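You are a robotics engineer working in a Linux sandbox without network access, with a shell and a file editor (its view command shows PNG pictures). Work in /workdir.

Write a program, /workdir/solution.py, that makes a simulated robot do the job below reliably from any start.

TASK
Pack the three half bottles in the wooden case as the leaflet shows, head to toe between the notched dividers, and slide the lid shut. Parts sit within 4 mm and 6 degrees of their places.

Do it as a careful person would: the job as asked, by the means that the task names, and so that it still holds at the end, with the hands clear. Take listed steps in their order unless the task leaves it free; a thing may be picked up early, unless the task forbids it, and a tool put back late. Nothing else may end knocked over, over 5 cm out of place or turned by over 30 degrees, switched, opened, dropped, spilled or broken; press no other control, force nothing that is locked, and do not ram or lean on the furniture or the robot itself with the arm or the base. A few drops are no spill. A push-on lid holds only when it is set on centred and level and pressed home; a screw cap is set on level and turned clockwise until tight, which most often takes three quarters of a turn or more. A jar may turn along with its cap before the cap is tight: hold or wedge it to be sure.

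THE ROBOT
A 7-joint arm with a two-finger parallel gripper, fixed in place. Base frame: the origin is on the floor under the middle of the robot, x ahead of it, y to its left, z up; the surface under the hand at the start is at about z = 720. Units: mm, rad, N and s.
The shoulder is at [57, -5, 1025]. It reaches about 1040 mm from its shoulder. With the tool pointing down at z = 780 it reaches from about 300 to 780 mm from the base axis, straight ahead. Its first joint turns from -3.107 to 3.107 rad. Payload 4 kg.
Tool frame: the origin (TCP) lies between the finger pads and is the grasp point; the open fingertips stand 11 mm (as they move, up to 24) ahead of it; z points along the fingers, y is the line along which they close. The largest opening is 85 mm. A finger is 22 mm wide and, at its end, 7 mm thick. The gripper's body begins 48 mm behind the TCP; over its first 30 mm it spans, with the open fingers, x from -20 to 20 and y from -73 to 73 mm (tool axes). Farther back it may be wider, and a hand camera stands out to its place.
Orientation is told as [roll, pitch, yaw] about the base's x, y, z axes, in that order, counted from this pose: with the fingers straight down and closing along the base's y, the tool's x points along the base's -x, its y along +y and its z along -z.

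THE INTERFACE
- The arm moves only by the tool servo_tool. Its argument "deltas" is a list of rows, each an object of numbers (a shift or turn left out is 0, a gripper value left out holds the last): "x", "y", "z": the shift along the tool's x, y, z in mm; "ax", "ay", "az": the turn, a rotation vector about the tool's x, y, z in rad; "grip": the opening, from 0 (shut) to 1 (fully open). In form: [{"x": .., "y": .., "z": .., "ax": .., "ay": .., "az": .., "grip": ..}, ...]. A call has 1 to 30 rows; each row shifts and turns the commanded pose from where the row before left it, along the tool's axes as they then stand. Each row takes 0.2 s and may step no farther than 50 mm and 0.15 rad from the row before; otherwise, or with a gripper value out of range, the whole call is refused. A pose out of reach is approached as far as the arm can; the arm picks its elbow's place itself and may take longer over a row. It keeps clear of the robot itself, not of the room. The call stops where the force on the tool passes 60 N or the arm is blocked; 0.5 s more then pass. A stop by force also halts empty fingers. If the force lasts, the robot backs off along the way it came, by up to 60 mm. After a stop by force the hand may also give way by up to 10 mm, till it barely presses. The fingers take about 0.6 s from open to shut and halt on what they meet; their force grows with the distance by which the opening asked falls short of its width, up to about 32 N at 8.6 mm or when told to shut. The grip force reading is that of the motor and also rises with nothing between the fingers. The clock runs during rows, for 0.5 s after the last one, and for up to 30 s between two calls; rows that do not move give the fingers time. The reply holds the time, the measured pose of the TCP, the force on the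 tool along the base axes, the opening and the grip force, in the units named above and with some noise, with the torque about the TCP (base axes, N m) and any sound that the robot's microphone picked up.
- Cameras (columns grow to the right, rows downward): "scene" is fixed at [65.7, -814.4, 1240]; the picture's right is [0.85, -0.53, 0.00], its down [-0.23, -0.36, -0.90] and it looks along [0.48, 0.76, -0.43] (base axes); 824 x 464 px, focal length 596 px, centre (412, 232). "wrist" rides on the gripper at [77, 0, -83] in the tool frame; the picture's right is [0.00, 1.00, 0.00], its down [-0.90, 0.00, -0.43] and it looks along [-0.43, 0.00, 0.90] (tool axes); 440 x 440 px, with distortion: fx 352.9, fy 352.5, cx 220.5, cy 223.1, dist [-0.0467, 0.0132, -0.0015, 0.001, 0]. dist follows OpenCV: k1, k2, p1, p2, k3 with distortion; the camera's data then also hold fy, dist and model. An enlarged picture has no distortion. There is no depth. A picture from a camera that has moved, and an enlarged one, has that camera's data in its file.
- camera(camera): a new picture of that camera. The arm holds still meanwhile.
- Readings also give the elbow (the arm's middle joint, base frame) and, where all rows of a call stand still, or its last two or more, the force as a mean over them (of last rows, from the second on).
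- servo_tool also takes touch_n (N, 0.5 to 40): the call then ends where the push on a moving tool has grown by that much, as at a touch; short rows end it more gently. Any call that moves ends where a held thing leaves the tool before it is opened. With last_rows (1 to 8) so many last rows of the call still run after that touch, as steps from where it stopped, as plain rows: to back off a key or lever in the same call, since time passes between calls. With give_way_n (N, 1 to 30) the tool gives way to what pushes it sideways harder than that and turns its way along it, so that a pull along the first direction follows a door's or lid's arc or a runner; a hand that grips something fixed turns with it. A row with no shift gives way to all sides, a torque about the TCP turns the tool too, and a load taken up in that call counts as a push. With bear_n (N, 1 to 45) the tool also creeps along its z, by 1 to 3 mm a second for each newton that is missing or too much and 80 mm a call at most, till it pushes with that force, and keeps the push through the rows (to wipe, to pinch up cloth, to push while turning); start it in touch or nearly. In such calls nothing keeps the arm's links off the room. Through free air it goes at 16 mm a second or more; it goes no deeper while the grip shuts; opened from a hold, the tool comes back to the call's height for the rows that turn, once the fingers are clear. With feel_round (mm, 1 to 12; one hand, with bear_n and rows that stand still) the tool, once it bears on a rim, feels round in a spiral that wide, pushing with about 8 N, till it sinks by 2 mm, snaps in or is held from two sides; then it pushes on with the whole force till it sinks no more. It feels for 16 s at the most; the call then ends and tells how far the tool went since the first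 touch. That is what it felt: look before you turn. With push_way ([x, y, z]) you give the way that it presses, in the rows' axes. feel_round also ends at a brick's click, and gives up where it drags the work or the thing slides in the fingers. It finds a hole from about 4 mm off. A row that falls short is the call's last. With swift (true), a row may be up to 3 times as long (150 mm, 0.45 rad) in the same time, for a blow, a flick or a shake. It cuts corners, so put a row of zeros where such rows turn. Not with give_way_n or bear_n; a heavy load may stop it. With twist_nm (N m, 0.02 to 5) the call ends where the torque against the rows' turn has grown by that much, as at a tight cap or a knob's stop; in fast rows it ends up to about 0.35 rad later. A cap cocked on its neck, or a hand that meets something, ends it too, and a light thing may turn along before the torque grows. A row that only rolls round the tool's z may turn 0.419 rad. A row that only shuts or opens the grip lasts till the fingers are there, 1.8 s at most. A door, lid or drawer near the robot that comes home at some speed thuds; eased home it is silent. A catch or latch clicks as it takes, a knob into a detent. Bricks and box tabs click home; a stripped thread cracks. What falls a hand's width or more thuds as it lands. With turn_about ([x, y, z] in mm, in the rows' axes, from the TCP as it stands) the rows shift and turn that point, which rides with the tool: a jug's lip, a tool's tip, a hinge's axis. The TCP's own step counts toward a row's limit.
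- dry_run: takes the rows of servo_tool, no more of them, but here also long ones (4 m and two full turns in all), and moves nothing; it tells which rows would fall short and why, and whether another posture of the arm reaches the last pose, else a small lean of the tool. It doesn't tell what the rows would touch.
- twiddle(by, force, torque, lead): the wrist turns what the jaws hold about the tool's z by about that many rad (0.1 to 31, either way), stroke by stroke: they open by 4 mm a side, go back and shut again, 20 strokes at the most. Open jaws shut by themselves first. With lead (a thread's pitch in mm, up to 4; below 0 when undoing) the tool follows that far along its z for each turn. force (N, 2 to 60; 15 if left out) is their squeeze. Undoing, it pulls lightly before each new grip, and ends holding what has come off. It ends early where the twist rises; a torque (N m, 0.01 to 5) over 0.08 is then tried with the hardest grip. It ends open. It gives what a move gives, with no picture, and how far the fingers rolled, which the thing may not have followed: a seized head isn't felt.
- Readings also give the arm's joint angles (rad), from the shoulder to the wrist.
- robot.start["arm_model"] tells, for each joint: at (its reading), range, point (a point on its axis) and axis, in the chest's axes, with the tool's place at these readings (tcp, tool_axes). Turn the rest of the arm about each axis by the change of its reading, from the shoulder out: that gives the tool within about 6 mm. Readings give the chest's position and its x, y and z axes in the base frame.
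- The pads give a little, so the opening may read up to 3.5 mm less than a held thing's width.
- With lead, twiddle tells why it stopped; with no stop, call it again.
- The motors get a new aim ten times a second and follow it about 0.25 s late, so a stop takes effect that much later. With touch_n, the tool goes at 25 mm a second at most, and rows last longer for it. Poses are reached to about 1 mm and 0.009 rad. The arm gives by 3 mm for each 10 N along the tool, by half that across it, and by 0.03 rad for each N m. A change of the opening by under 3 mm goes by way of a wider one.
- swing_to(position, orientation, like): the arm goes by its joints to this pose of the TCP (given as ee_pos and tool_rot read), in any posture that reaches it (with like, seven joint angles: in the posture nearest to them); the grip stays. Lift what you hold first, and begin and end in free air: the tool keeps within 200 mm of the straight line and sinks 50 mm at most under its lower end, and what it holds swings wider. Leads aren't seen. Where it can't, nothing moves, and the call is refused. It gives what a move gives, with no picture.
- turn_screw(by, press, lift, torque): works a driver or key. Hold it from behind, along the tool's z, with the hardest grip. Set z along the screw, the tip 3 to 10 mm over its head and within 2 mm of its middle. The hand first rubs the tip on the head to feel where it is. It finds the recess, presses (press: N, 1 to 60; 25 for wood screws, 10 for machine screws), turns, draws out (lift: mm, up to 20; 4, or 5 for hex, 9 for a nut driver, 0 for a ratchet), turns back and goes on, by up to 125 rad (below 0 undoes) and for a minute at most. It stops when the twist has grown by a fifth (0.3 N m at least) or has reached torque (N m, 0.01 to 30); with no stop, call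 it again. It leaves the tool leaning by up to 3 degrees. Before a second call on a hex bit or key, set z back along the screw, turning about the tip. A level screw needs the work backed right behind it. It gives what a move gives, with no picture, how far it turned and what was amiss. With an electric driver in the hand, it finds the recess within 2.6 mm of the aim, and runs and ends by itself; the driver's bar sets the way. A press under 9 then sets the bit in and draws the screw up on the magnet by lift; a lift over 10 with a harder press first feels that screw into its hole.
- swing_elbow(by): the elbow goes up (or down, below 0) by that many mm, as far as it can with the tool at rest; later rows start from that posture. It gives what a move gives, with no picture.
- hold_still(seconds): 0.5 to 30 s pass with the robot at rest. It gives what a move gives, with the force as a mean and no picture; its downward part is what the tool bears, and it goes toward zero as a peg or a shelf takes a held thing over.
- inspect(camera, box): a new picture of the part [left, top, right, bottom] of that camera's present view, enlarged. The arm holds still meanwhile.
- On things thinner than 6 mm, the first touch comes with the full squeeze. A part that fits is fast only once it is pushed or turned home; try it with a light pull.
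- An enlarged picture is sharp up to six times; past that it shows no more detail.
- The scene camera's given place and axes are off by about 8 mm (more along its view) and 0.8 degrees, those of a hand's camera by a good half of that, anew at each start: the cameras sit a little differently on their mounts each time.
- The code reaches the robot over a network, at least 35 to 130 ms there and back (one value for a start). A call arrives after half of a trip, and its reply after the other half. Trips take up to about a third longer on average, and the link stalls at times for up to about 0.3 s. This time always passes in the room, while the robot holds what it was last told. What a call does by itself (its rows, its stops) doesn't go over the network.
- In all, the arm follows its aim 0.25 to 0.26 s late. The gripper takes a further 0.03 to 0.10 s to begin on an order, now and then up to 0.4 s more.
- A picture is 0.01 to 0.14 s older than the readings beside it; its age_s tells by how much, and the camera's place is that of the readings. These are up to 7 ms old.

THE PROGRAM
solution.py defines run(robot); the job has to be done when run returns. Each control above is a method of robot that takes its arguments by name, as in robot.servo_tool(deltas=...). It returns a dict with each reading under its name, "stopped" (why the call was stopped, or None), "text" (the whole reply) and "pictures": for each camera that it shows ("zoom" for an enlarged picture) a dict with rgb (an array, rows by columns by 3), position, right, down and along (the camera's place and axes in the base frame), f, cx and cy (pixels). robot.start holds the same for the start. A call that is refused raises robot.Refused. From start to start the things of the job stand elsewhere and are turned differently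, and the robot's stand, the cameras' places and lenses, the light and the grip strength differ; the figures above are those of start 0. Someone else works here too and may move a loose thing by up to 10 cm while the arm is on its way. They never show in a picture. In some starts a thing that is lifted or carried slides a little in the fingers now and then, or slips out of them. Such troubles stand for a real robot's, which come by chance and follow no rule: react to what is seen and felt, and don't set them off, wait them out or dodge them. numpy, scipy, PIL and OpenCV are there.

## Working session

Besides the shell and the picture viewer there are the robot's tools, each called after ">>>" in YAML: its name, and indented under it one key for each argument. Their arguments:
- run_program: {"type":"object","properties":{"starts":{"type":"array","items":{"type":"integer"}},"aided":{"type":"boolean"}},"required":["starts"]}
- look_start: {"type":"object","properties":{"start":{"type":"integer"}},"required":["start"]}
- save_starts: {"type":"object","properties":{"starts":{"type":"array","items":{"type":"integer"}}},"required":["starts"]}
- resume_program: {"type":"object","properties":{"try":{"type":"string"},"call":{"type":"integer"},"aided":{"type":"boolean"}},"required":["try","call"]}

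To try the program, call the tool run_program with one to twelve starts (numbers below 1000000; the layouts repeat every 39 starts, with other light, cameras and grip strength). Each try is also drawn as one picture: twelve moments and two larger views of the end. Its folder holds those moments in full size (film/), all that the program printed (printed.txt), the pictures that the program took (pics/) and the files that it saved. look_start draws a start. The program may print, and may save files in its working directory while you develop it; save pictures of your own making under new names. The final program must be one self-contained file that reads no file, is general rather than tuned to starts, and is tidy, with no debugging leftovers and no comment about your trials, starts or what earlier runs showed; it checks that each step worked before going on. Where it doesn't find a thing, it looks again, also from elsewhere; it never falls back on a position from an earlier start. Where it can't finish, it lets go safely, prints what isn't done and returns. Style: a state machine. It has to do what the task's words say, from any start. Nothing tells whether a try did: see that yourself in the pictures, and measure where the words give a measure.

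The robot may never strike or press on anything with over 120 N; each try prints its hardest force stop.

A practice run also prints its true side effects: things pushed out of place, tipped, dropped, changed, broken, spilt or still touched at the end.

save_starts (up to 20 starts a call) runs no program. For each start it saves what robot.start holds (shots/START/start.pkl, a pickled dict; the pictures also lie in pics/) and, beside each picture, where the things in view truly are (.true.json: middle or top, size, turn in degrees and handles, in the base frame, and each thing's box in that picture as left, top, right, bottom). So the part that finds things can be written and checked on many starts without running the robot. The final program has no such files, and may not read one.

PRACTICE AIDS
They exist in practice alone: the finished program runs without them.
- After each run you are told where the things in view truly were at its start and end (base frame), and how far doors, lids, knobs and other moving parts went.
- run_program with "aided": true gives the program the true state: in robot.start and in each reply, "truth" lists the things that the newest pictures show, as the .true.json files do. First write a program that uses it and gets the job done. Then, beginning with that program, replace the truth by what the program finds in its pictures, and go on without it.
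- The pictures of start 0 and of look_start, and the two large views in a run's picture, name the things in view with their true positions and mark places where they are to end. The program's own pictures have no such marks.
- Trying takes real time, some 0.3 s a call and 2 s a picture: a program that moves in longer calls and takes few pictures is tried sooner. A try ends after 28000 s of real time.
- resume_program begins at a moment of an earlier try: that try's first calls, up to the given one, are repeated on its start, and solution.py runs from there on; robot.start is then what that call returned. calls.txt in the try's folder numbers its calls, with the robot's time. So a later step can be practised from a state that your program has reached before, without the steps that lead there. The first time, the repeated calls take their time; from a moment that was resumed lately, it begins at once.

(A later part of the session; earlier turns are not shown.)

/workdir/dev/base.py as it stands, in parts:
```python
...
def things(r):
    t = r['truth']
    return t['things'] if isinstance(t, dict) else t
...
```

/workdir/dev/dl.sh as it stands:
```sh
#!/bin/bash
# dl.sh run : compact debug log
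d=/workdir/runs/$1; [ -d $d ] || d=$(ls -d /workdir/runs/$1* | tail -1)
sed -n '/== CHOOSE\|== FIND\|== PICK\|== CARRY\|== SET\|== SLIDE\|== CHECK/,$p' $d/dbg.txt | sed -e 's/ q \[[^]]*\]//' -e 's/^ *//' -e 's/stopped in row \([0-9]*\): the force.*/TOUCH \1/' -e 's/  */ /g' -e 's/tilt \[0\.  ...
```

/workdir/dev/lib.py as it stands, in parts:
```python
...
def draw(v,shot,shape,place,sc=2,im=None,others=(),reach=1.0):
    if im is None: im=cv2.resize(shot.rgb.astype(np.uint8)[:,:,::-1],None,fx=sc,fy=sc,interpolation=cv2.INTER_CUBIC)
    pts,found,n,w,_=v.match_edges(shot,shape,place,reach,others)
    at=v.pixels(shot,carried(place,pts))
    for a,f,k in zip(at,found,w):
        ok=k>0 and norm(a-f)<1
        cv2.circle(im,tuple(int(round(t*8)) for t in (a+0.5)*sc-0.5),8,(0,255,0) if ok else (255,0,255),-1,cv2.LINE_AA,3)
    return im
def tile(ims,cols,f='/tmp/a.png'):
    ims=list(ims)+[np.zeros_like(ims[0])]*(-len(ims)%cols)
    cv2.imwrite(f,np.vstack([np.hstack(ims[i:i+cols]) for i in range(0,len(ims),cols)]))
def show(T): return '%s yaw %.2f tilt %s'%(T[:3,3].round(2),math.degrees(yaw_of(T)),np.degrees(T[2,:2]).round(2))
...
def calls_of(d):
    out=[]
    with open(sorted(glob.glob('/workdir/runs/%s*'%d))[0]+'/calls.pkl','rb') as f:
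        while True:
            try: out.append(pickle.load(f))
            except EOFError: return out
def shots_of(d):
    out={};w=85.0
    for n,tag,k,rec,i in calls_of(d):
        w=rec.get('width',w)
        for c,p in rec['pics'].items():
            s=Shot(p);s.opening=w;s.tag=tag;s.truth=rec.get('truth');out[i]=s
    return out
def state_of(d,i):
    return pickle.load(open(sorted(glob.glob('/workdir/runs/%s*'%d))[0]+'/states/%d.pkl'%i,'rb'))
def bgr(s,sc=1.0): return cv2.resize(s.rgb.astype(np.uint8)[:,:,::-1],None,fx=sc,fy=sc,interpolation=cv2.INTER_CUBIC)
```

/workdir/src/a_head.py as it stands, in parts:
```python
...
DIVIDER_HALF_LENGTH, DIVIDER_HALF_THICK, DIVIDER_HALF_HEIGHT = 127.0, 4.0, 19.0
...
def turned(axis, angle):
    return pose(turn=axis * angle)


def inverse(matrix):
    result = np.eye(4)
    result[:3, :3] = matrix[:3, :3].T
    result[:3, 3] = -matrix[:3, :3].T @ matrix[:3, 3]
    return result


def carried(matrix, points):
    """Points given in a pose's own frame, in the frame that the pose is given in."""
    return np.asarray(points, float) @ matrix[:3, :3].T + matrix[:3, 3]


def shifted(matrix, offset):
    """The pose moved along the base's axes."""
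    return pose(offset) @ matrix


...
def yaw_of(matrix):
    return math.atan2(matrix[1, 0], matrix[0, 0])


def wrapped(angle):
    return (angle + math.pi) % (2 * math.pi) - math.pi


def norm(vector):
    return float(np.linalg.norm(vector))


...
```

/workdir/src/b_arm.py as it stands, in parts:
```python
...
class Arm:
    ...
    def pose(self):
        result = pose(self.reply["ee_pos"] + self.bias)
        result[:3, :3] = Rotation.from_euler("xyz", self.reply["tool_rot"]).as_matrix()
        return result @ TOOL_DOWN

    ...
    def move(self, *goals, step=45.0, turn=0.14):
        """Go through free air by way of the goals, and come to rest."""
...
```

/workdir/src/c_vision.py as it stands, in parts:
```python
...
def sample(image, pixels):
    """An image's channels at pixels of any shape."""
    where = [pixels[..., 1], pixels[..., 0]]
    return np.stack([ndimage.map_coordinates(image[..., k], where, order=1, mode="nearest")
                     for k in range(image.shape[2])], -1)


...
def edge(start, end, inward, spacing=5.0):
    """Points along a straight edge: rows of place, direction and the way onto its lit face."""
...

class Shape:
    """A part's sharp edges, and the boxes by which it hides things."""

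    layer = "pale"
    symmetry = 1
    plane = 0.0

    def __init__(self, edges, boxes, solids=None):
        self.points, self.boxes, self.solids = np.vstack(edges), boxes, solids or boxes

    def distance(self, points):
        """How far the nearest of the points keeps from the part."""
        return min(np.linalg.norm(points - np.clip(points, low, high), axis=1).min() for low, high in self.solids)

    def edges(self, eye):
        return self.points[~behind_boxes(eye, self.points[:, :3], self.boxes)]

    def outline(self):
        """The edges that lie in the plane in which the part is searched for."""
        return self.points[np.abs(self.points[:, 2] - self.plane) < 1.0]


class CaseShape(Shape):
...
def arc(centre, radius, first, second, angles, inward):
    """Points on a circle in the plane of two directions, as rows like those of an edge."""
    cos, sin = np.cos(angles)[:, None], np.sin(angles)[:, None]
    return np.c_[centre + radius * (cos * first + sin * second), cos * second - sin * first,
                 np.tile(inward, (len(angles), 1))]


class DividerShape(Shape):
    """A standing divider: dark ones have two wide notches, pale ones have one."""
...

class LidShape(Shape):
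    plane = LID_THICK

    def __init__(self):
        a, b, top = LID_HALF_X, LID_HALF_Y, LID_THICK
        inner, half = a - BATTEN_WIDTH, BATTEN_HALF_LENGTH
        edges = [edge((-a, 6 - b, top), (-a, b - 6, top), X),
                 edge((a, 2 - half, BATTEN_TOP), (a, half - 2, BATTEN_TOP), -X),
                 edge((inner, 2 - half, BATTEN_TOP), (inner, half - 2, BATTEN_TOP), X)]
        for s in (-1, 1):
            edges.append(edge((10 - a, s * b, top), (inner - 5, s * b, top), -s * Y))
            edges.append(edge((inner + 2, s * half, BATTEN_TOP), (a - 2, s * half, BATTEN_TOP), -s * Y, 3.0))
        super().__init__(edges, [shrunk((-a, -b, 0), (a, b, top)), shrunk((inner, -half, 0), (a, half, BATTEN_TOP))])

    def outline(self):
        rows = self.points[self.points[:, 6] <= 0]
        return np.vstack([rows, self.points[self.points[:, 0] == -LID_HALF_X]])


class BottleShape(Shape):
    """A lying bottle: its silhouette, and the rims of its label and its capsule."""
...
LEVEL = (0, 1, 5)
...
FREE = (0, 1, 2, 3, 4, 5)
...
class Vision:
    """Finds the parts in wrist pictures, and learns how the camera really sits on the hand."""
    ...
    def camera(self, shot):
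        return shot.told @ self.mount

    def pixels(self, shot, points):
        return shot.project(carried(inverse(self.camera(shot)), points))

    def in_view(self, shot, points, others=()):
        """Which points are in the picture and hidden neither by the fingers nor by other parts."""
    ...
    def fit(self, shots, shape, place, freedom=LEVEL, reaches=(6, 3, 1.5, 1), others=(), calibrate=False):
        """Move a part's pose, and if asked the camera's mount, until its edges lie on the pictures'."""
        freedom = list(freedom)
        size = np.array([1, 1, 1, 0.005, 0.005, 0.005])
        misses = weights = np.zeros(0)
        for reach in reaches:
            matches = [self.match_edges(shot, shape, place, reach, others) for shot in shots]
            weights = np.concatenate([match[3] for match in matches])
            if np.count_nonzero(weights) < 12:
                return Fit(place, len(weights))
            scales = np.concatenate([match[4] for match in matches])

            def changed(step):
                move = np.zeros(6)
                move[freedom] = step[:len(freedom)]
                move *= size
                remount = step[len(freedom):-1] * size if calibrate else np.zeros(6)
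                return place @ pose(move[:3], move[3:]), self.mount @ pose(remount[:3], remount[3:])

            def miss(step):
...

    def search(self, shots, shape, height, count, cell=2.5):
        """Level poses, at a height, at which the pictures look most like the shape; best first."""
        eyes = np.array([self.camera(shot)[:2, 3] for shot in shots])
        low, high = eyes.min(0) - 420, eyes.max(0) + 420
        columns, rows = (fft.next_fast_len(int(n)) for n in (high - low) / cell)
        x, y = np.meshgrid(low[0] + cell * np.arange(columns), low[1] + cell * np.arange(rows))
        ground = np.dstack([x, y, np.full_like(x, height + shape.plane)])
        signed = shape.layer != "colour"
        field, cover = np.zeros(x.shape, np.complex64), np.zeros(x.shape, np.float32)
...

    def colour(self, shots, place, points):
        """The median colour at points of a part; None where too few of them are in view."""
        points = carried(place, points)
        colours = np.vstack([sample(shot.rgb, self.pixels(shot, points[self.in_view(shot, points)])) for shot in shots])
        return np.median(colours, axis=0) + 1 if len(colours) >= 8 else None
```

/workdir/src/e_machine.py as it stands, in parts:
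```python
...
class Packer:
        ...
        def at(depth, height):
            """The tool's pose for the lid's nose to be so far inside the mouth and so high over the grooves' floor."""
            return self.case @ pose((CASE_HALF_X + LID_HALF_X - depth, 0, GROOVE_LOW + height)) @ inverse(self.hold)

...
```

```bash
cd /workdir && dev/dl.sh 017_start40 | awk '/== SET_DIVIDER upper dark/{f=1} /== PRESS_HOME upper dark/{f=0} f' | grep -v "^settle [1-5]" | cut -c1-150 | head -70
```

```text
== SET_DIVIDER upper dark divider call 196 t 402.0 real 559 cpu 42
fit upper dark divider [594.7 137.4 892.3] yaw -2.80 tilt [ 0.1 -0.2] share 1.00/40 wk 0.00 d [-0. -0.4 0. ] [0. 0. 0.]
fit case [589.8 56.9 719.8] yaw -92.79 share 0.99/117 wk 0.97 d [0. 0.2 0. ] [0. 0. 0.]
send 198 t 404.6 [615.6 136.4 873.8] [0.002, 0.248, 3.093] F [0.3, -0.5, -0.1] T [0.01, -0.01, -0.02] w 8.0 35.9 
fit upper dark divider [591.8 136.9 844.9] yaw -2.80 tilt [ 0. -0.2] share 0.93/40 wk 0.00 d [-0. -0.4 0. ] [0. 0. 0.]
fit case [590. 56.8 719.8] yaw -92.79 share 0.99/100 wk 0.97 d [0.1 0.2 0. ] [0. 0. 0.]
settle 0 [ 1.9 -0.8 -5.3] [2. 2. 0.]
send 200 t 405.7 [617.5 134.5 868.3] [0.004, 0.248, 3.093] F [0.3, -0.6, -0.1] T [-0.03, 0.02, 0.0] w 8.0 36.3 
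send 201 t 406.5 [617.2 136.1 868.5] [0.004, 0.248, 3.094] F [-0.1, -0.2, 0.0] T [-0.01, 0.01, 0.01] w 8.0 35.9 
send 202 t 409.0 [617.3 136.3 863. ] [0.003, 0.253, 3.095] F [-0.3, -1.3, 0.4] T [-0.04, 0.04, -0.03] w 8.0 36.1 TOUCH 10
send 203 t 410.4 [617.3 136.5 863.1] [0.003, 0.253, 3.095] F [-1.0, 0.5, -0.6] T [-0.01, 0.06, 0.01] w 8.0 36.1 
!! it missed the slots
== RECOVER upper dark divider call 203 t 410.4 real 571 cpu 42
== LEVEL_DIVIDER upper dark divider call 204 t 410.4 real 573 cpu 42
send 205 t 412.9 [617.7 136.9 895.7] [0.003, 0.255, 3.095] F [-0.2, -0.4, -0.3] T [0.0, 0.01, -0.03] w 8.0 36.0 
send 206 t 415.2 [619.6 185.4 895.1] [0.002, 0.246, 3.093] F [0.2, 0.2, 0.3] T [0.0, -0.04, -0.04] w 8.0 35.7 
send 207 t 419.5 [620. 187.6 865.7] [0.002, 0.246, 3.094] F [-0.1, 0.2, 0.3] T [-0.03, -0.04, -0.05] w 8.0 35.6 TOUCH 19
send 208 t 420.6 [620.1 187.5 865.5] [0.002, 0.246, 3.094] F [-0.3, 0.7, -0.9] T [-0.02, 0.0, 0.05] w 12.0 0.0 
settle 0 [ 0. -1. -0.] [ 2. -0. -1.]
send 209 t 421.4 [619.9 186.1 865.9] [0.001, 0.246, 3.093] F [0.6, 0.0, -0.3] T [-0.02, 0.01, 0.01] w 12.0 0.1 
send 210 t 422.6 [619.9 186.2 866. ] [0.0, 0.246, 3.093] F [1.0, -0.1, 0.7] T [-0.01, 0.01, 0.02] w 8.1 35.9 
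send 212 t 425.6 [617. 135.4 922.9] [0.001, 0.246, 3.093] F [-0.1, 0.2, 0.1] T [0.04, 0.01, 0.0] w 8.1 35.5 
== SET_DIVIDER upper dark divider call 212 t 425.6 real 592 cpu 42
fit upper dark divider [593.3 136.2 893.4] yaw -2.78 tilt [-0. -0.1] share 0.97/40 wk 0.00 d [-0. -0.5 0. ] [0. 0. 0.]
fit case [589.6 56.9 719.8] yaw -92.79 share 0.99/118 wk 0.97 d [-0.1 -0.4 0. ] [0. 0. 0.]
send 214 t 428.2 [617.4 135. 873.2] [0.001, 0.246, 3.093] F [-0.4, -0.1, -0.3] T [-0.02, -0.02, -0.02] w 8.1 36.3 
fit upper dark divider [593.8 135.6 843.4] yaw -2.78 tilt [ 0. -0.1] share 0.97/40 wk 0.00 d [-0. -0.4 0. ] [0. 0. 0.]
fit case [589.7 56.6 719.8] yaw -92.79 share 0.99/99 wk 0.97 d [0.3 0.1 0. ] [0. 0. 0.]
settle 0 [-0.3 0.4 -4.2] [ 1. -0. 0.]
send 216 t 429.3 [618. 135. 868.8] [0.001, 0.246, 3.093] F [-0.7, 0.4, 0.4] T [0.05, 0.0, -0.02] w 8.1 35.7 
send 217 t 430.1 [617. 135.4 868.8] [0.002, 0.246, 3.095] F [0.0, -0.1, -0.7] T [0.01, -0.01, 0.01] w 8.1 35.7 
send 218 t 432.9 [617.4 135.2 857.3] [0.002, 0.246, 3.093] F [0.5, 0.2, -0.5] T [-0.01, 0.0, -0.03] w 8.1 36.0 
send 219 t 434.3 [617.5 135.2 857.7] [0.0, 0.246, 3.093] F [0.4, -0.4, -0.9] T [-0.06, -0.03, 0.03] w 8.1 35.7 
send 220 t 435.6 [617.4 135.6 852.9] [0.002, 0.246, 3.094] F [0.6, 0.3, -1.0] T [0.0, -0.02, -0.01] w 8.1 36.3 
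send 221 t 437.7 [617.4 135.9 841.9] [0.0, 0.246, 3.093] F [-1.1, -0.2, 0.3] T [-0.01, -0.03, -0.01] w 8.1 35.7 TOUCH 8
!! it stuck in the slots
== RECOVER upper dark divider call 221 t 437.7 real 612 cpu 42
== LEVEL_DIVIDER upper dark divider call 222 t 437.7 real 613 cpu 42
send 223 t 441.3 [617.4 135.9 895.4] [0.0, 0.246, 3.093] F [0.0, -1.1, 0.1] T [0.0, -0.02, 0.04] w 8.1 36.2 
send 224 t 443.5 [619.6 186.7 894.2] [0.002, 0.246, 3.094] F [1.1, -0.7, -0.1] T [0.0, 0.01, 0.02] w 8.1 36.0 
send 225 t 447.8 [619.9 186.8 866.1] [0.0, 0.248, 3.093] F [-0.5, 0.0, 1.3] T [-0.01, -0.07, 0.0] w 8.1 35.8 TOUCH 19
send 226 t 448.8 [620. 186.8 866. ] [0.001, 0.248, 3.093] F [-0.3, -0.6, 0.0] T [-0.02, -0.03, -0.01] w 12.0 0.2 
settle 0 [-0.4 -0.5 0. ] [1. 2. 0.]
send 227 t 450.0 [620. 186.8 866. ] [0.002, 0.248, 3.095] F [-0.3, -0.9, -0.5] T [-0.01, -0.04, 0.05] w 7.7 35.5 
send 229 t 453.7 [618.1 134.8 922.3] [0.002, 0.248, 3.093] F [0.0, -0.5, -0.4] T [0.02, 0.01, -0.03] w 7.7 35.4 
== SET_DIVIDER upper dark divider call 229 t 453.7 real 632 cpu 42
fit upper dark divider [593.9 135.3 892.9] yaw -2.77 tilt [ 0. -0.1] share 1.00/40 wk 0.00 d [-0. -0.4 0. ] [0. 0. 0.]
fit case [589.8 56.7 719.8] yaw -92.79 share 0.99/119 wk 0.97 d [-0.1 0.1 0. ] [0. 0. 0.]
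send 231 t 456.4 [617.6 136.8 874.1] [-0.007, 0.248, 3.091] F [-0.1, 0.3, -0.6] T [0.01, 0.02, 0.02] w 7.7 35.8 
fit upper dark divider [593.6 137.8 844.2] yaw -2.79 tilt [0. 0.4] share 0.97/40 wk 0.00 d [-0. -0.4 0. ] [0. 0. 0.]
fit case [589.8 56.6 719.8] yaw -92.79 share 0.99/101 wk 0.97 d [0.1 0. 0. ] [0. 0. 0.]
settle 0 [ 0. -1.9 -5.1] [-7. 0. 0.]
send 233 t 457.4 [617.8 136. 869.2] [0.002, 0.246, 3.093] F [0.5, -0.4, 0.2] T [-0.01, 0.0, -0.01] w 7.7 35.9 
send 234 t 460.5 [617.8 136.2 857.3] [0.002, 0.248, 3.093] F [-0.5, 0.3, -0.5] T [0.01, -0.04, 0.0] w 7.7 35.6 
send 235 t 461.9 [617.8 136.2 857.5] [0.002, 0.248, 3.093] F [-0.1, 0.3, -1.0] T [0.0, -0.02, 0.01] w 7.7 35.9 
send 236 t 463.1 [617.7 135.4 854. ] [0.002, 0.246, 3.093] F [-2.3, 0.0, 1.0] T [0.0, 0.0, 0.0] w 7.7 36.3 
send 237 t 465.2 [617.7 135.4 842. ] [0.0, 0.246, 3.093] F [-0.5, 0.8, 0.4] T [0.01, -0.02, 0.04] w 7.7 35.7 TOUCH 8
!! it stuck in the slots
== RECOVER upper dark divider call 237 t 465.2 real 650 cpu 43
== LEVEL_DIVIDER upper dark divider call 238 t 465.2 real 652 cpu 43
send 239 t 468.8 [617.5 135.9 895.8] [0.002, 0.248, 3.093] F [-0.3, 0.4, -0.2] T [0.02, -0.03, -0.01] w 7.7 35.8 
send 240 t 471.0 [619.5 186.6 895.2] [0.002, 0.248, 3.093] F [-0.5, 0.8, 0.1] T [-0.01, -0.05, -0.04] w 7.7 35.9 
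send 241 t 475.3 [619.6 187.1 865.7] [0.002, 0.248, 3.095] F [0.4, -0.2, 0.7] T [0.0, -0.03, 0.03] w 7.7 36.1 TOUCH 19
send 242 t 476.5 [619.7 187.1 865.6] [0.002, 0.25, 3.093] F [0.6, 0.4, 0.8] T [-0.02, -0.01, 0.0] w 12.1 0.1 
settle 0 [ 0.4 -0.9 0.4] [2. 2. 0.]
send 243 t 477.4 [619.2 185.9 865.7] [0.002, 0.25, 3.093] F [-0.6, 0.6, 0.3] T [-0.03, -0.01, 0.03] w 12.1 0.1 
send 244 t 478.2 [620.3 185.6 866.1] [0.002, 0.25, 3.093] F [-0.2, 0.0, 0.3] T [-0.05, -0.01, -0.02] w 12.1 0.0 
send 245 t 479.4 [620.3 185.6 866. ] [0.002, 0.25, 3.093] F [0.0, 0.5, -0.1] T [0.0, -0.01, 0.02] w 8.2 35.8 
send 247 t 483.2 [618.8 135.1 922.5] [0.002, 0.25, 3.093] F [0.0, 0.0, 0.2] T [0.0, 0.01, -0.02] w 8.2 35.5 
== SET_DIVIDER upper dark divider call 247 t 483.2 real 677 cpu 43
```

```bash
cd /workdir && cat > /tmp/t.py <<'E'
exec(open('/workdir/dev/lib.py').read())
run='017_start40'
S=shots_of(run)
print([(i,s.tag) for i,s in S.items() if 'upper' in s.tag][:40])
n,d,ps,m=state_of(run,196)
v=Vision();v.mount=m
sh=DividerShape('dark',False)
ims=[draw(v,S[i],sh,S[i].tool@d['hold'],2) for i in (199,)]
i=[i for i,s in S.items() if s.tag=='CHECK upper pale divider'][0]
ims.append(draw(v,S[i],sh,d['case']@pose((-80,0,63),math.pi/2*Z),2))
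tile(ims,2)
E
python3 /tmp/t.py
```

```text
[(184, 'FIND upper dark divider'), (187, 'PICK upper dark divider'), (192, 'PICK upper dark divider'), (195, 'CARRY upper dark divider'), (197, 'SET_DIVIDER upper dark divider'), (199, 'SET_DIVIDER upper dark divider'), (204, 'RECOVER upper dark divider'), (211, 'LEVEL_DIVIDER upper dark divider'), (213, 'SET_DIVIDER upper dark divider'), (215, 'SET_DIVIDER upper dark divider'), (222, 'RECOVER upper dark divider'), (228, 'LEVEL_DIVIDER upper dark divider'), (230, 'SET_DIVIDER upper dark divider'), (232, 'SET_DIVIDER upper dark divider'), (238, 'RECOVER upper dark divider'), (246, 'LEVEL_DIVIDER upper dark divider'), (248, 'SET_DIVIDER upper dark divider'), (250, 'SET_DIVIDER upper dark divider'), (257, 'SET_DIVIDER upper dark divider'), (270, 'CHECK upper dark divider'), (272, 'FIND upper pale divider'), (275, 'PICK upper pale divider'), (280, 'PICK upper pale divider'), (283, 'CARRY upper pale divider'), (285, 'SET_DIVIDER upper pale divider'), (287, 'SET_DIVIDER upper pale divider'), (294, 'SET_DIVIDER upper pale divider'), (307, 'CHECK upper pale divider')]
```

View /tmp/a.png

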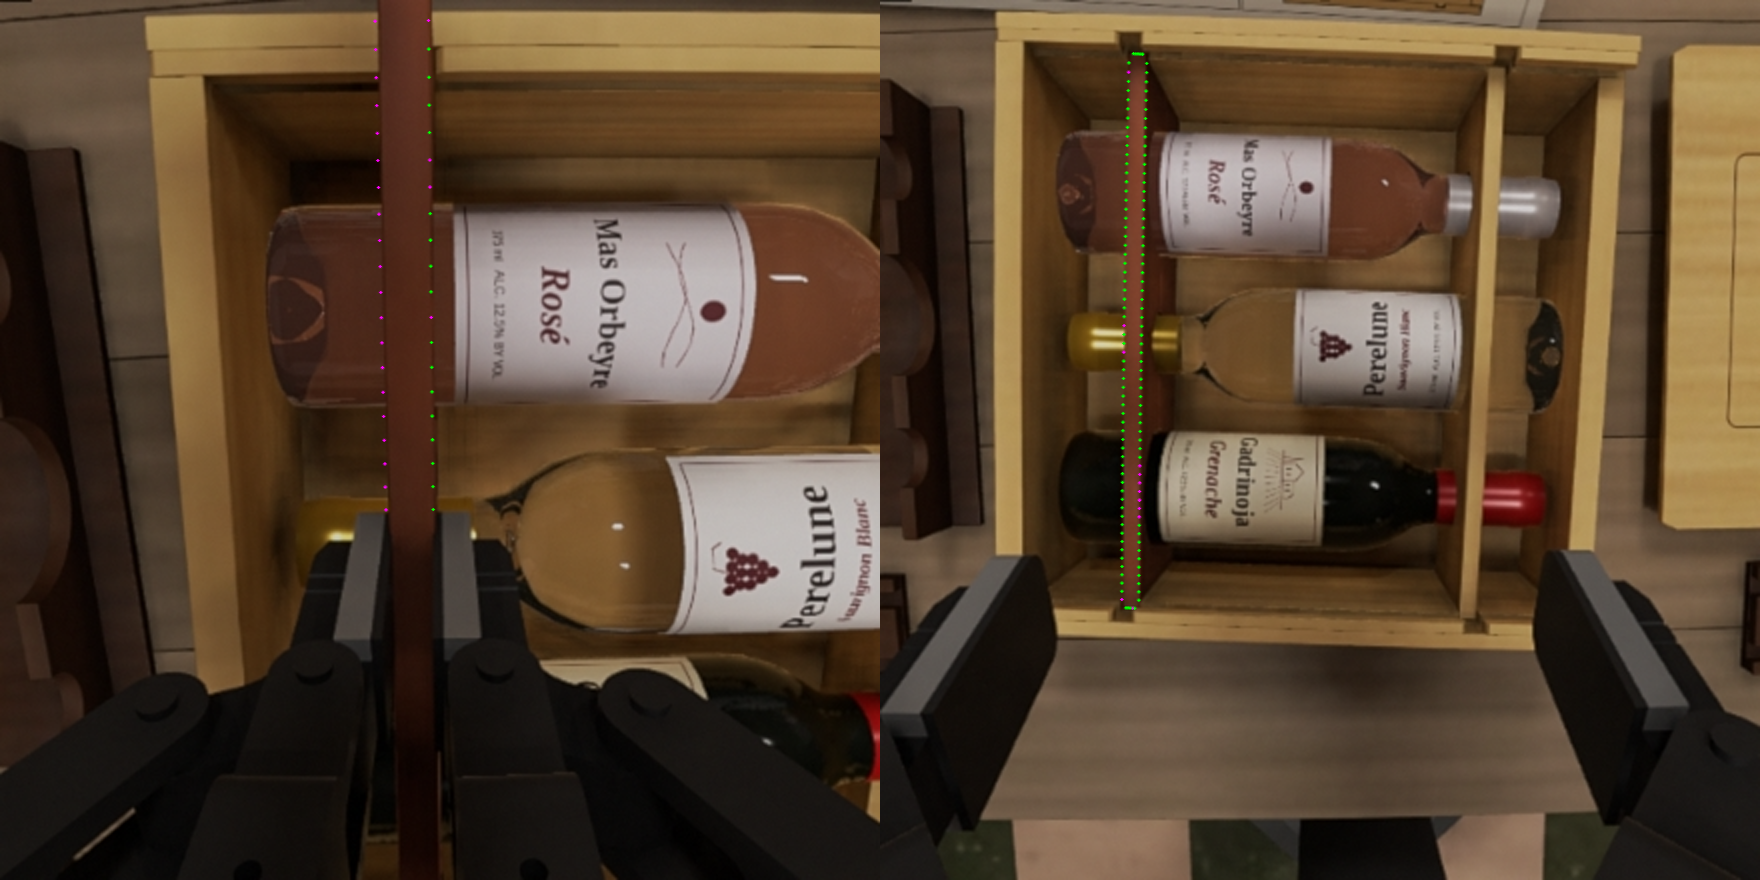

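```bash
cd /workdir && cat > /tmp/t.py <<'E'
exec(open('/workdir/dev/lib.py').read())
run='017_start40'
S=shots_of(run)
for i in (199,204,215,222,232,238,250,257,270):
    s=S[i]
    c=[t for t in s.truth if 'case' in t['name']][0]
    t=[t for t in s.truth if 'wide' in t['name'] and t['tilt']>90]
    print(i,s.tool[:3,3].round(1),c['centre'],c['yaw'],[(x['centre'],x['yaw'],x['tilt'],x['foot_top_z']) for x in t])
print([(t['name'],t['centre'],t['yaw']) for t in S[270].truth if 'bottle' in t['name']])
for n,tag,k,rec,i in calls_of(run):
    if i in (221,237): print(rec['text'][:900])
E
python3 /tmp/t.py; dev/dl.sh 017_start40 | awk '/== SET_DIVIDER upper dark divider call 247/{f=1} /== PRESS_HOME upper dark/{f=0} f' | grep "^send" | cut -c1-150 | head -9
```

```text
199 [615.6 136.3 874.2] [589.0, 57.0, 769.0] -93.0 [([592.0, 138.0, 845.0], 177.0, 180, [825.0, 864.0])]
204 [616.8 136.3 863.3] [589.0, 57.0, 769.0] -93.0 [([594.0, 138.0, 834.0], 177.0, 179, [814.0, 854.0])]
215 [617.4 134.9 873.3] [589.0, 57.0, 769.0] -93.0 [([594.0, 137.0, 844.0], 177.0, 180, [825.0, 863.0])]
222 [617.3 135.9 841.8] [589.0, 57.0, 769.0] -93.0 [([594.0, 137.0, 812.0], 177.0, 180, [793.0, 831.0])]
232 [617.5 136.8 874. ] [589.0, 57.0, 769.0] -93.0 [([594.0, 139.0, 845.0], 177.0, 180, [826.0, 864.0])]
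238 [617.5 135.6 841.9] [589.0, 57.0, 769.0] -93.0 [([594.0, 137.0, 812.0], 177.0, 180, [793.0, 832.0])]
250 [615.6 136.5 874.1] [589.0, 57.0, 769.0] -93.0 [([592.0, 138.0, 845.0], 177.0, 180, [826.0, 864.0])]
257 [617.8 135.7 812.4] [589.0, 57.0, 769.0] -93.0 [([593.0, 137.0, 783.0], 177.0, 180, [764.0, 802.0])]
270 [ 534.3   56.  1014.4] [590.0, 57.0, 769.0] -93.0 [([593.0, 137.0, 783.0], 177.0, 180, [764.0, 802.0])]
[('red wine half bottle', [515.0, 60.0, 763.0], 177.0), ('white wine half bottle', [589.0, 56.0, 763.0], -3.0), ('rose wine half bottle', [663.0, 55.0, 763.0], 177.0)]
time: 437.7
ee_pos: [616.8, 136.2, 842.1]
tool_rot: [0.0, 0.246, 3.093]
wrist_force: [-1.1, -0.2, 0.3]
torque: [-0.01, -0.03, -0.01]
width: 8.1
grip_force: 35.7
joint angles: [0.038, 0.73, -0.394, 1.599, 0.559, 0.693, -0.764]
elbow: [337.1, 2.5, 1338.4]
joints allow a turn about the tool's z of: [3.491, -4.189]
chest position: [-0.0, -0.0, 1024.8]
chest axes: [[1.0, 0.0, 0.0], [0.0, 1.0, 0.0], [0.0, 0.0, 1.0]]
stopped in row 8: the force on the tool changed by as much as was asked; the commanded pose now lies on the row's line, as far along as the tool got
time: 465.2
ee_pos: [617.1, 135.7, 842.2]
tool_rot: [0.0, 0.246, 3.093]
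wrist_force: [-0.5, 0.8, 0.4]
torque: [0.01, -0.02, 0.04]
width: 7.7
grip_force: 35.7
joint angles: [0.063, 0.721, -0.354, 1.6, 0.517, 0.679, -0.731]
elbow: [334.9, 12.2, 1341.0]
joints allow a turn about the tool's z of: [3.491, -4.189]
chest position: [-0.0, -0.0, 1024.8]
chest axes: [[1.0, 0.0, 0.0], [0.0, 1.0, 0.0], [0.0, 0.0, 1.0]]
stopped in row 8: the force on the tool changed by as much as was asked; the commanded pose now lies on the row's line, as far along as the tool got
send 249 t 485.8 [615.9 136.4 873.8] [0.002, 0.25, 3.093] F [0.2, 0.3, 0.3] T [0.01, 0.0, 0.03] w 8.2 36.0 
send 251 t 486.9 [618.1 135.2 868.9] [0.0, 0.25, 3.093] F [-0.1, -0.1, 0.6] T [0.0, 0.01, -0.01] w 8.2 35.8 
send 252 t 489.7 [618.5 135.4 857.3] [0.002, 0.248, 3.093] F [-0.4, -0.2, -0.8] T [0.02, 0.0, 0.0] w 8.2 35.6 
send 253 t 491.1 [618.6 135.5 857.7] [0.002, 0.249, 3.093] F [0.6, 0.2, -0.3] T [0.03, 0.0, -0.01] w 8.2 35.6 
send 254 t 492.4 [618.4 135.4 852.9] [0.002, 0.249, 3.093] F [0.1, 0.3, -0.2] T [0.0, 0.03, -0.03] w 8.2 35.7 
send 255 t 494.8 [618.7 135.8 835. ] [0.002, 0.249, 3.095] F [-0.7, 0.4, 0.1] T [-0.01, -0.01, 0.01] w 8.2 35.2 
send 256 t 497.8 [617.5 135.7 812.7] [0.002, 0.248, 3.093] F [0.1, 0.0, -0.6] T [0.0, 0.0, -0.04] w 8.2 35.8 
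send 258 t 499.1 [617.5 135.7 812.6] [0.002, 0.248, 3.093] F [-0.2, 1.0, 0.2] T [-0.03, 0.02, 0.01] w 12.5 0.0 
send 259 t 500.8 [611.9 136. 836.6] [0.0, 0.249, 3.093] F [-0.6, 0.7, 0.0] T [-0.02, -0.01, 0.01] w 12.5 0.1 
```

```bash
cd /workdir && cat > /tmp/t.py <<'E'
exec(open('/workdir/dev/lib.py').read())
A=shots_of('017_start59');B=shots_of('017_start68');C=shots_of('015_start2');D=shots_of('017_start39')
print([i for i,s in D.items() if s.tag.startswith('SEARCH')])
d=[i for i,s in D.items() if s.tag.startswith('SEARCH')]
tile([bgr(s) for s in (A[130],A[132],A[134],C[28],B[240],B[242],B[244],D[d[1]])],4)
E
python3 /tmp/t.py
```

```text
[135, 137, 139, 141, 143, 145]
```

View /tmp/a.png

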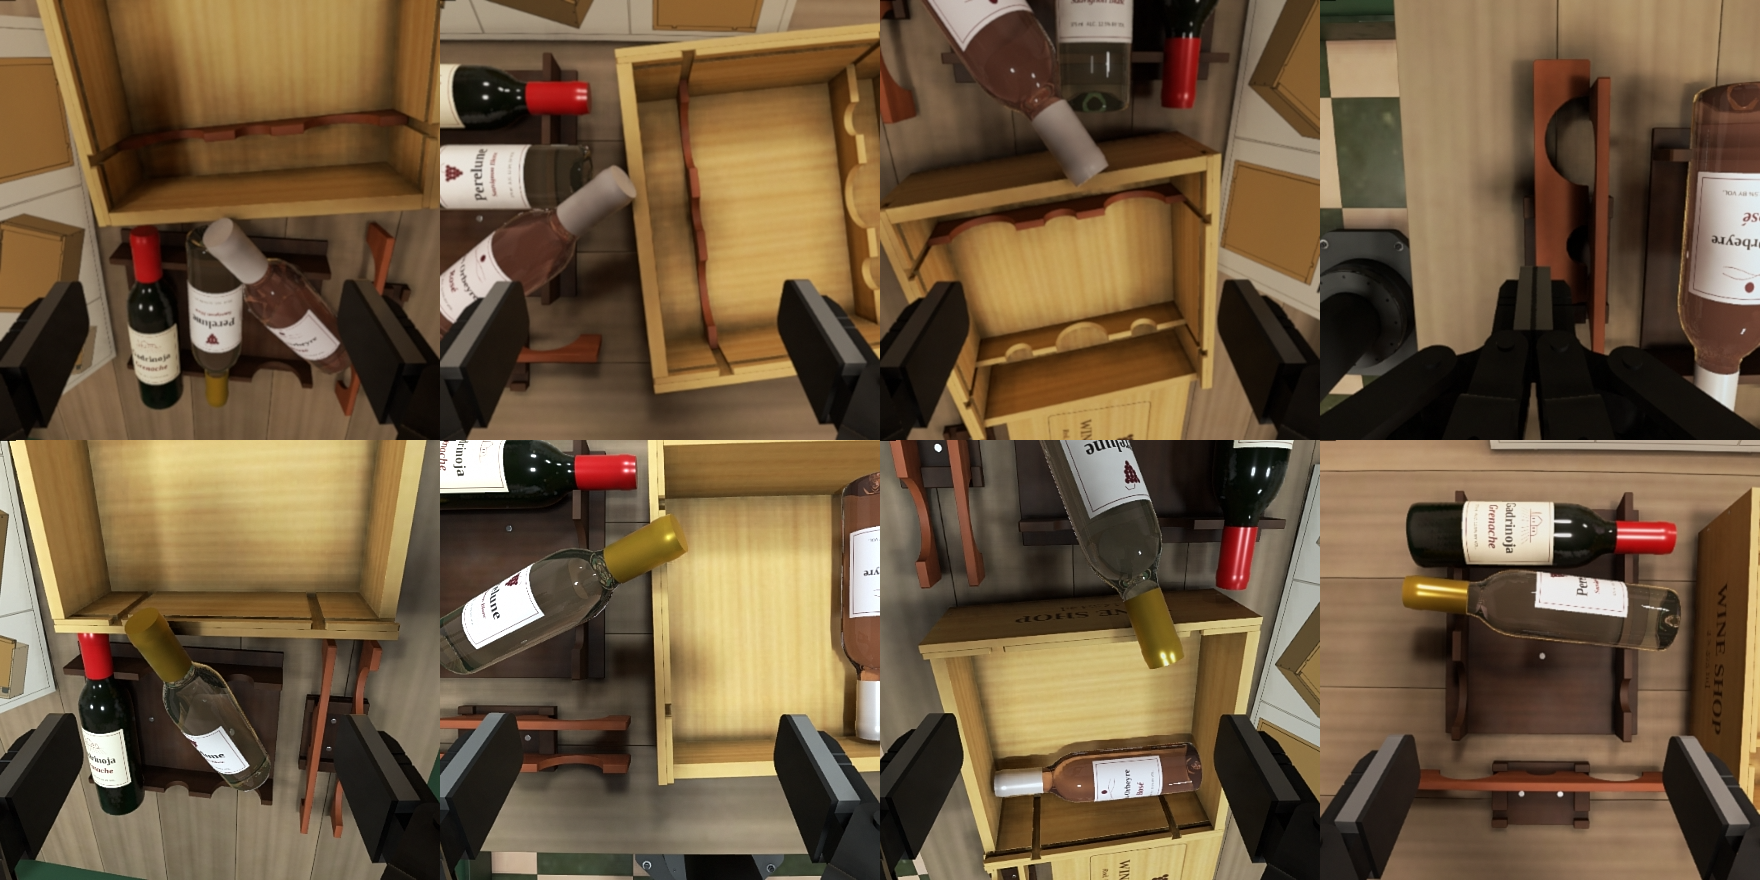

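```bash
cd /workdir && cp -r src src_017 && python3 - <<'E'
import re
s=open('src/c_vision.py').read()

# --- shapes
s=s.replace('''class Shape:
    """A part's sharp edges, and the boxes by which it hides things."""

    layer = "pale"
    symmetry = 1
    plane = 0.0
''','''class Shape:
    """A part's sharp edges, and the boxes by which it hides things."""

    layer = "pale"
    symmetry = 1
    plane = 0.0
    posture = np.eye(4)
''')
s=s.replace('''        """The edges that lie in the plane in which the part is searched for."""''','''        """The edges by which the part is searched for: those that lie in one level plane in its posture."""''')

s=s.replace('''class LidShape(Shape):''','''class FallenDividerShape(Shape):
    """A divider in any pose: the outlines of both its faces. It is searched for lying flat."""

    layer = "colour"
    plane = DIVIDER_HALF_THICK
    posture = turned(X, math.pi / 2)

    def __init__(self, standing):
        end, half, top = DIVIDER_HALF_LENGTH - 0.5, DIVIDER_HALF_THICK, DIVIDER_HALF_HEIGHT
        up = Z if standing.notches_up else -Z
        stops = [-end, *(x + s * r for x, r in standing.notches for s in (-1, 1)), end]
        edges = []
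        for face in (half * Y, -half * Y):
            edges.append(edge(face - top * up - (end - 4) * X, face - top * up + (end - 4) * X, up, 8.0))
            edges += [edge(face + s * end * X - 15 * up, face + s * end * X + 15 * up, -s * X) for s in (-1, 1)]
            edges += [edge(face + top * up + (start + 2) * X, face + top * up + (stop - 2) * X, -up)
                      for start, stop in zip(stops[::2], stops[1::2])]
            for x, radius in standing.notches:
                centre = face + top * up + x * X
                edges.append(arc(centre, radius, -up, X, np.linspace(-1.35, 1.35, round(radius / 2)), up))
                edges[-1][:, 6:] = (edges[-1][:, :3] - centre) / radius
        super().__init__(edges, standing.boxes, standing.solids)

    def edges(self, eye):
        toward = eye - self.points[:, :3]
        toward /= np.linalg.norm(toward, axis=1, keepdims=True)
        on_face = toward[:, 1] * np.sign(self.points[:, 1]) > 0.2
        on_rim = (toward * self.points[:, 6:]).sum(1) < -0.35
        return self.points[on_face | on_rim]

    def outline(self):
        rows = self.points[self.points[:, 1] > 0]
        return (rows.reshape(-1, 3) @ self.posture[:3, :3].T).reshape(-1, 9)


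class LidShape(Shape):''')

s=s.replace('''        """Move a part's pose, and if asked the camera's mount, until its edges lie on the pictures'."""
''','''        """Move a part's pose, and if asked the camera's mount, until its edges lie on the pictures'.

        The freedom names shifts along and turns about level axes that head the way the part does.
        """
''')
s=s.replace('''                return place @ pose(move[:3], move[3:]), self.mount @ pose(remount[:3], remount[3:])
''','''                level = pose(place[:3, 3], yaw_of(place) * Z)
                return (level @ pose(move[:3], move[3:]) @ inverse(level) @ place,
                        self.mount @ pose(remount[:3], remount[3:]))
''')

a=s.index('    def search(self');b=s.index('    def colour(self')
s=s[:a]+'''    def edge_field(self, shots, layer, points):
        """Over level grids of points: how strongly, and which way, edges run there in all the pictures."""
        field, cover = np.zeros(points.shape[:-1], np.complex64), np.zeros(points.shape[:-1], np.float32)
        for shot, (level, grid) in itertools.product(shots, enumerate(points)):
            flat = sample(shot.layer(layer), self.pixels(shot, grid))
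            slope = (ndimage.gaussian_filter(flat, (0.8, 0.8, 0), order=(0, 1, 0))
                     + 1j * ndimage.gaussian_filter(flat, (0.8, 0.8, 0), order=(1, 0, 0)))
            slope, noise = ((slope ** 2).sum(2), 12) if layer == "colour" else (slope[..., 0], 4)
            weight = ndimage.binary_erosion(self.in_view(shot, grid), iterations=2)
            field[level] += weight * slope / (np.abs(slope) + noise)
            cover[level] += weight
        return ndimage.gaussian_filter(field / np.maximum(cover, 1 if len(points) == 1 else 2), (0, 0.6, 0.6))

    def search(self, shots, shape, height, count, around=None):
        """Poses at which the pictures look most like the shape, best first.

        They are level and at the height; or, around a given place, at any tilt and from that height up.
        """
        if around is None:
            eyes = np.array([self.camera(shot)[:2, 3] for shot in shots])
            low, high, cell, levels, tilts = eyes.min(0) - 420, eyes.max(0) + 420, (2.5, 2.5, 8), 1, [0.0]
        else:
            low, high, cell, levels = around[:2] - 250, around[:2] + 250, (3.2, 3.2, 8), 20
            tilts = np.arange(-5, 6) * 0.14
        size = [levels, *(fft.next_fast_len(int(n)) for n in (high - low)[::-1] / cell[0])]
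        points = np.stack(np.indices(size)[::-1], -1) * cell + np.r_[low, height + shape.plane]
        spectrum = fft.fftn(self.edge_field(shots, shape.layer, points))
        outline = shape.outline()
        places = outline[:, :3] * (1, 1, 0)
        normals = 1j * (outline[:, 3] + 1j * outline[:, 4])
        normals *= np.sign(normals.real * outline[:, 6] + normals.imag * outline[:, 7]) / np.abs(normals)
        peaks = []
        for yaw, tilt in itertools.product(np.arange(0, 2 * math.pi / shape.symmetry, cell[0] / 52), tilts):
            turn = turned(Z, yaw) @ turned(Y, tilt)
            template = np.zeros(size, np.complex64)
            cells = np.round(carried(turn, places) / cell).astype(int)[:, ::-1] % size
            np.add.at(template, tuple(cells.T), (normals * np.exp(1j * yaw)) ** (2 if shape.layer == "colour" else 1))
            score = fft.ifftn(spectrum * np.conj(fft.fftn(template))).real / len(places)
            lowest = int(110 * abs(math.sin(tilt)) / cell[2])
            best = np.ascontiguousarray(score[lowest:].max(0))
            tops = (best >= cv2.dilate(best, np.ones((9, 9), np.uint8))) & (best > max(0.1, 0.5 * best.max()))
            for row, column in np.argwhere(tops):
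                middle = points[lowest + score[lowest:, row, column].argmax(), row, column] - shape.plane * turn[:3, 2]
                peaks.append((best[row, column], middle, yaw, turn))
        chosen = []
        for _, middle, yaw, turn in sorted(peaks, key=lambda peak: -peak[0]):
            if all(norm((middle - other[:3, 3]) * (1, 1, 0.5)) > 12
                   or abs(wrapped(shape.symmetry * (yaw - yaw_of(other)))) > 0.4 for other in chosen):
                chosen.append(shifted(turn, middle))
                if len(chosen) == count:
                    break
        return [place @ shape.posture for place in chosen]

'''+s[b:]
open('src/c_vision.py','w').write(s)
E
cat > dev/t7.py <<'E'
exec(open('/workdir/dev/lib.py').read())
import time
for run,ids in (('017_start59',(130,132,134)),('017_start68',(240,242,244)),('017_start39',(135,137,139))):
    S=shots_of(run);shots=[S[i] for i in ids]
    st=max(k for k in (int(f.split('/')[-1][:-4]) for f in glob.glob('/workdir/runs/%s/states/*'%run)) if k<ids[0])
    n,d,ps,m=state_of(run,st);v=Vision();v.mount=m
    p=ps[d['part'][1]];print(run,p['name'],[ (t['centre'],t['yaw'],t['tilt']) for t in shots[1].truth if p['name'].split()[0] in t['name']])
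    t=time.time();sh=BottleShape()
    P=v.search(shots,sh,746,20,p['pose'][:3,3]);print(time.time()-t)
    F=[v.fit(shots,sh,q,FREE,(8,5,3,2,1)) for q in P];print(time.time()-t)
    for k,(q,f) in sorted(enumerate(zip(P,F)),key=lambda a:-a[1][1].merit)[:6]: print('  ',k,show(q),'->',show(f.pose),'%.2f %.2f %d m %.1f'%(f.share,f.weakest,f.seen,f.merit))
E
python3 dev/t7.py
```

```text
017_start59 rose bottle [([586.0, 386.0, 791.0], -157.0, 70)]
29.31596875190735
33.01409697532654
   9 [586.21 389.78 794.  ] yaw -56.77 tilt [15.83  0.  ] -> [587.59 385.   792.55] yaw -56.66 tilt [19.63 -0.04] 0.79 0.68 352 m 4.8
   1 [736.61 450.58 770.  ] yaw -92.03 tilt [0. 0.] -> [735.2  449.48 764.55] yaw -89.78 tilt [-0.4   0.01] 0.78 0.74 331 m 4.8
   3 [720.61 437.78 810.  ] yaw -77.93 tilt [-30.43   0.  ] -> [726.3  449.58 784.21] yaw -81.89 tilt [-17.69  -1.66] 0.56 0.50 326 m 0.8
   0 [727.01 447.38 794.  ] yaw -84.98 tilt [-15.83   0.  ] -> [729.09 449.77 784.41] yaw -84.67 tilt [-15.7    0.08] 0.52 0.47 326 m 0.1
   13 [714.21 447.38 786.  ] yaw -77.93 tilt [-8.  0.] -> [726.03 449.45 782.74] yaw -84.50 tilt [-10.32  -1.12] 0.52 0.45 326 m 0.0
   17 [579.81 389.78 826.  ] yaw -53.25 tilt [0. 0.] -> [583.91 389.12 807.62] yaw -55.93 tilt [8.22 0.14] 0.42 0.45 335 m -1.3
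017_start68 white bottle [([561.0, 233.0, 798.0], -177.0, 68)]
40.073928356170654
43.27210068702698
   17 [564.24 234.85 802.  ] yaw -74.40 tilt [23.36  0.  ] -> [561.63 233.98 798.54] yaw -70.18 tilt [21.32 -1.53] 0.86 0.68 437 m 6.4
   3 [689.04 286.05 762.  ] yaw -95.56 tilt [8. 0.] -> [684.37 285.55 764.14] yaw -89.99 tilt [ 0.09 -0.43] 0.78 0.58 342 m 4.1
   6 [554.64 241.25 810.  ] yaw -67.35 tilt [15.83  0.  ] -> [559.96 238.69 796.42] yaw -70.29 tilt [21.57  0.85] 0.74 0.47 434 m 3.3
   1 [679.44 286.05 786.  ] yaw -88.51 tilt [-8.  0.] -> [677.46 287.2  779.41] yaw -87.64 tilt [-5.86  0.06] 0.70 0.46 336 m 2.4
   0 [557.84 -56.35 770.  ] yaw 176.29 tilt [0. 0.] -> [556.88 -62.92 759.05] yaw 176.02 tilt [-0.27  0.  ] 0.59 0.50 239 m 1.0
   10 [663.44 276.45 810.  ] yaw -77.93 tilt [-23.36   0.  ] -> [667.59 281.51 801.96] yaw -81.19 tilt [-19.43  -1.15] 0.56 0.44 333 m 0.4
017_start39 white bottle [([617.0, 301.0, 772.0], 6.0, 85)]
33.20087122917175
37.45450139045715
   1 [683.68 300.12 770.  ] yaw -92.03 tilt [8. 0.] -> [684.28 300.24 763.38] yaw -90.31 tilt [ 0.45 -0.14] 0.80 0.76 480 m 6.3
   3 [619.68 303.32 770.  ] yaw 88.15 tilt [15.83  0.  ] -> [616.82 301.83 772.03] yaw 85.15 tilt [5.56 0.55] 0.84 0.62 480 m 6.0
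   2 [613.28 300.12 794.  ] yaw 84.62 tilt [0. 0.] -> [616.82 301.83 772.03] yaw 85.15 tilt [ 5.56 -0.03] 0.84 0.62 480 m 6.0
   0 [674.08 300.12 786.  ] yaw -84.98 tilt [-8.  0.] -> [675.43 299.59 780.2 ] yaw -85.47 tilt [-8.43 -0.07] 0.57 0.52 480 m 1.2
   4 [677.28 360.92 786.  ] yaw 88.15 tilt [0. 0.] -> [684.58 362.09 763.5 ] yaw 89.68 tilt [ 1.11 -0.05] 0.49 0.41 448 m -0.7
   12 [635.68 367.32 778.  ] yaw -99.08 tilt [15.83  0.  ] -> [638.61 363.64 767.52] yaw -99.47 tilt [16.39  0.1 ] 0.41 0.25 469 m -2.9
```

```bash
cd /workdir && cat > /tmp/t.py <<'E'
exec(open('/workdir/dev/lib.py').read())
def st_before(run,i): return state_of(run,max(k for k in (int(f.split('/')[-1][:-4]) for f in glob.glob('/workdir/runs/%s/states/*'%run)) if k<i))
ims=[]
sh=BottleShape()
for run in ('017_start40','017_start44','017_start51','017_start65','017_start39'):
    S=shots_of(run);row=[]
    for tag,k in (('FIND rose bottle',2),('FIND white bottle',4),('FIND red bottle',3),('CHECK upper dark divider',2),('CHECK upper dark divider',4),('CHECK upper dark divider',3)):
        i=[i for i,s in S.items() if s.tag==tag][0]
        n,d,ps,m=st_before(run,i);v=Vision();v.mount=m
        f=v.fit([S[i]],sh,ps[k]['pose'],LEVEL,(4,2,1))
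        x,a=np.meshgrid(np.arange(-95,30,0.6),np.arange(-1.45,1.45,0.015))
        P=np.dstack([x,-30*np.sin(a),30*np.cos(a)])
        im=sample(S[i].rgb,v.pixels(S[i],carried(f.pose,P))).astype(np.uint8)[:,:,::-1].copy()
        for t in (-1,0,1): im[int((t+1.45)/0.015),::5]=(0,255,0)
        row.append(im)
    ims+=row
    for i,s in S.items():
        if s.tag.startswith('SET_BOTTLE'):
            n,d,ps,m=st_before(run,i);v=Vision();v.mount=m
            oth=[(sh.boxes,s.tool@d['hold'])]
            f=v.fit([s],CaseShape(),d['case'],(0,1),(8,4,2,1),oth)
            print(run,i,s.tag,'%.2f %.2f %d'%(f.share,f.weakest,f.seen),(f.pose-d['case'])[:2,3].round(1))
tile(ims,6)
E
python3 /tmp/t.py | awk 'NR%2==1'
```

```text
017_start40 92 SET_BOTTLE rose bottle 0.00 0.00 9 [0. 0.]
017_start40 119 SET_BOTTLE white bottle 0.00 0.00 0 [0. 0.]
017_start40 143 SET_BOTTLE red bottle 0.00 0.00 0 [0. 0.]
017_start40 170 SET_BOTTLE white bottle 1.00 0.00 74 [0.1 0.3]
017_start44 89 SET_BOTTLE rose bottle 0.00 0.00 2 [0. 0.]
017_start44 115 SET_BOTTLE white bottle 0.00 0.00 0 [0. 0.]
017_start44 140 SET_BOTTLE red bottle 0.00 0.00 0 [0. 0.]
017_start44 166 SET_BOTTLE white bottle 1.00 0.00 72 [ 0.1 -0. ]
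017_start51 91 SET_BOTTLE rose bottle 0.00 0.00 5 [0. 0.]
017_start51 120 SET_BOTTLE white bottle 0.00 0.00 0 [0. 0.]
017_start51 147 SET_BOTTLE red bottle 0.00 0.00 0 [0. 0.]
017_start51 175 SET_BOTTLE white bottle 1.00 0.00 71 [ 0.1 -0.3]
017_start65 92 SET_BOTTLE rose bottle 0.00 0.00 7 [0. 0.]
017_start65 155 SET_BOTTLE white bottle 0.00 0.00 0 [0. 0.]
017_start65 182 SET_BOTTLE red bottle 0.00 0.00 9 [0. 0.]
017_start65 209 SET_BOTTLE white bottle 1.00 0.00 73 [-0.1  0.6]
017_start39 107 SET_BOTTLE rose bottle 0.00 0.00 8 [0. 0.]
017_start39 160 SET_BOTTLE white bottle 0.00 0.00 0 [0. 0.]
017_start39 184 SET_BOTTLE red bottle 0.00 0.00 1 [0. 0.]
```

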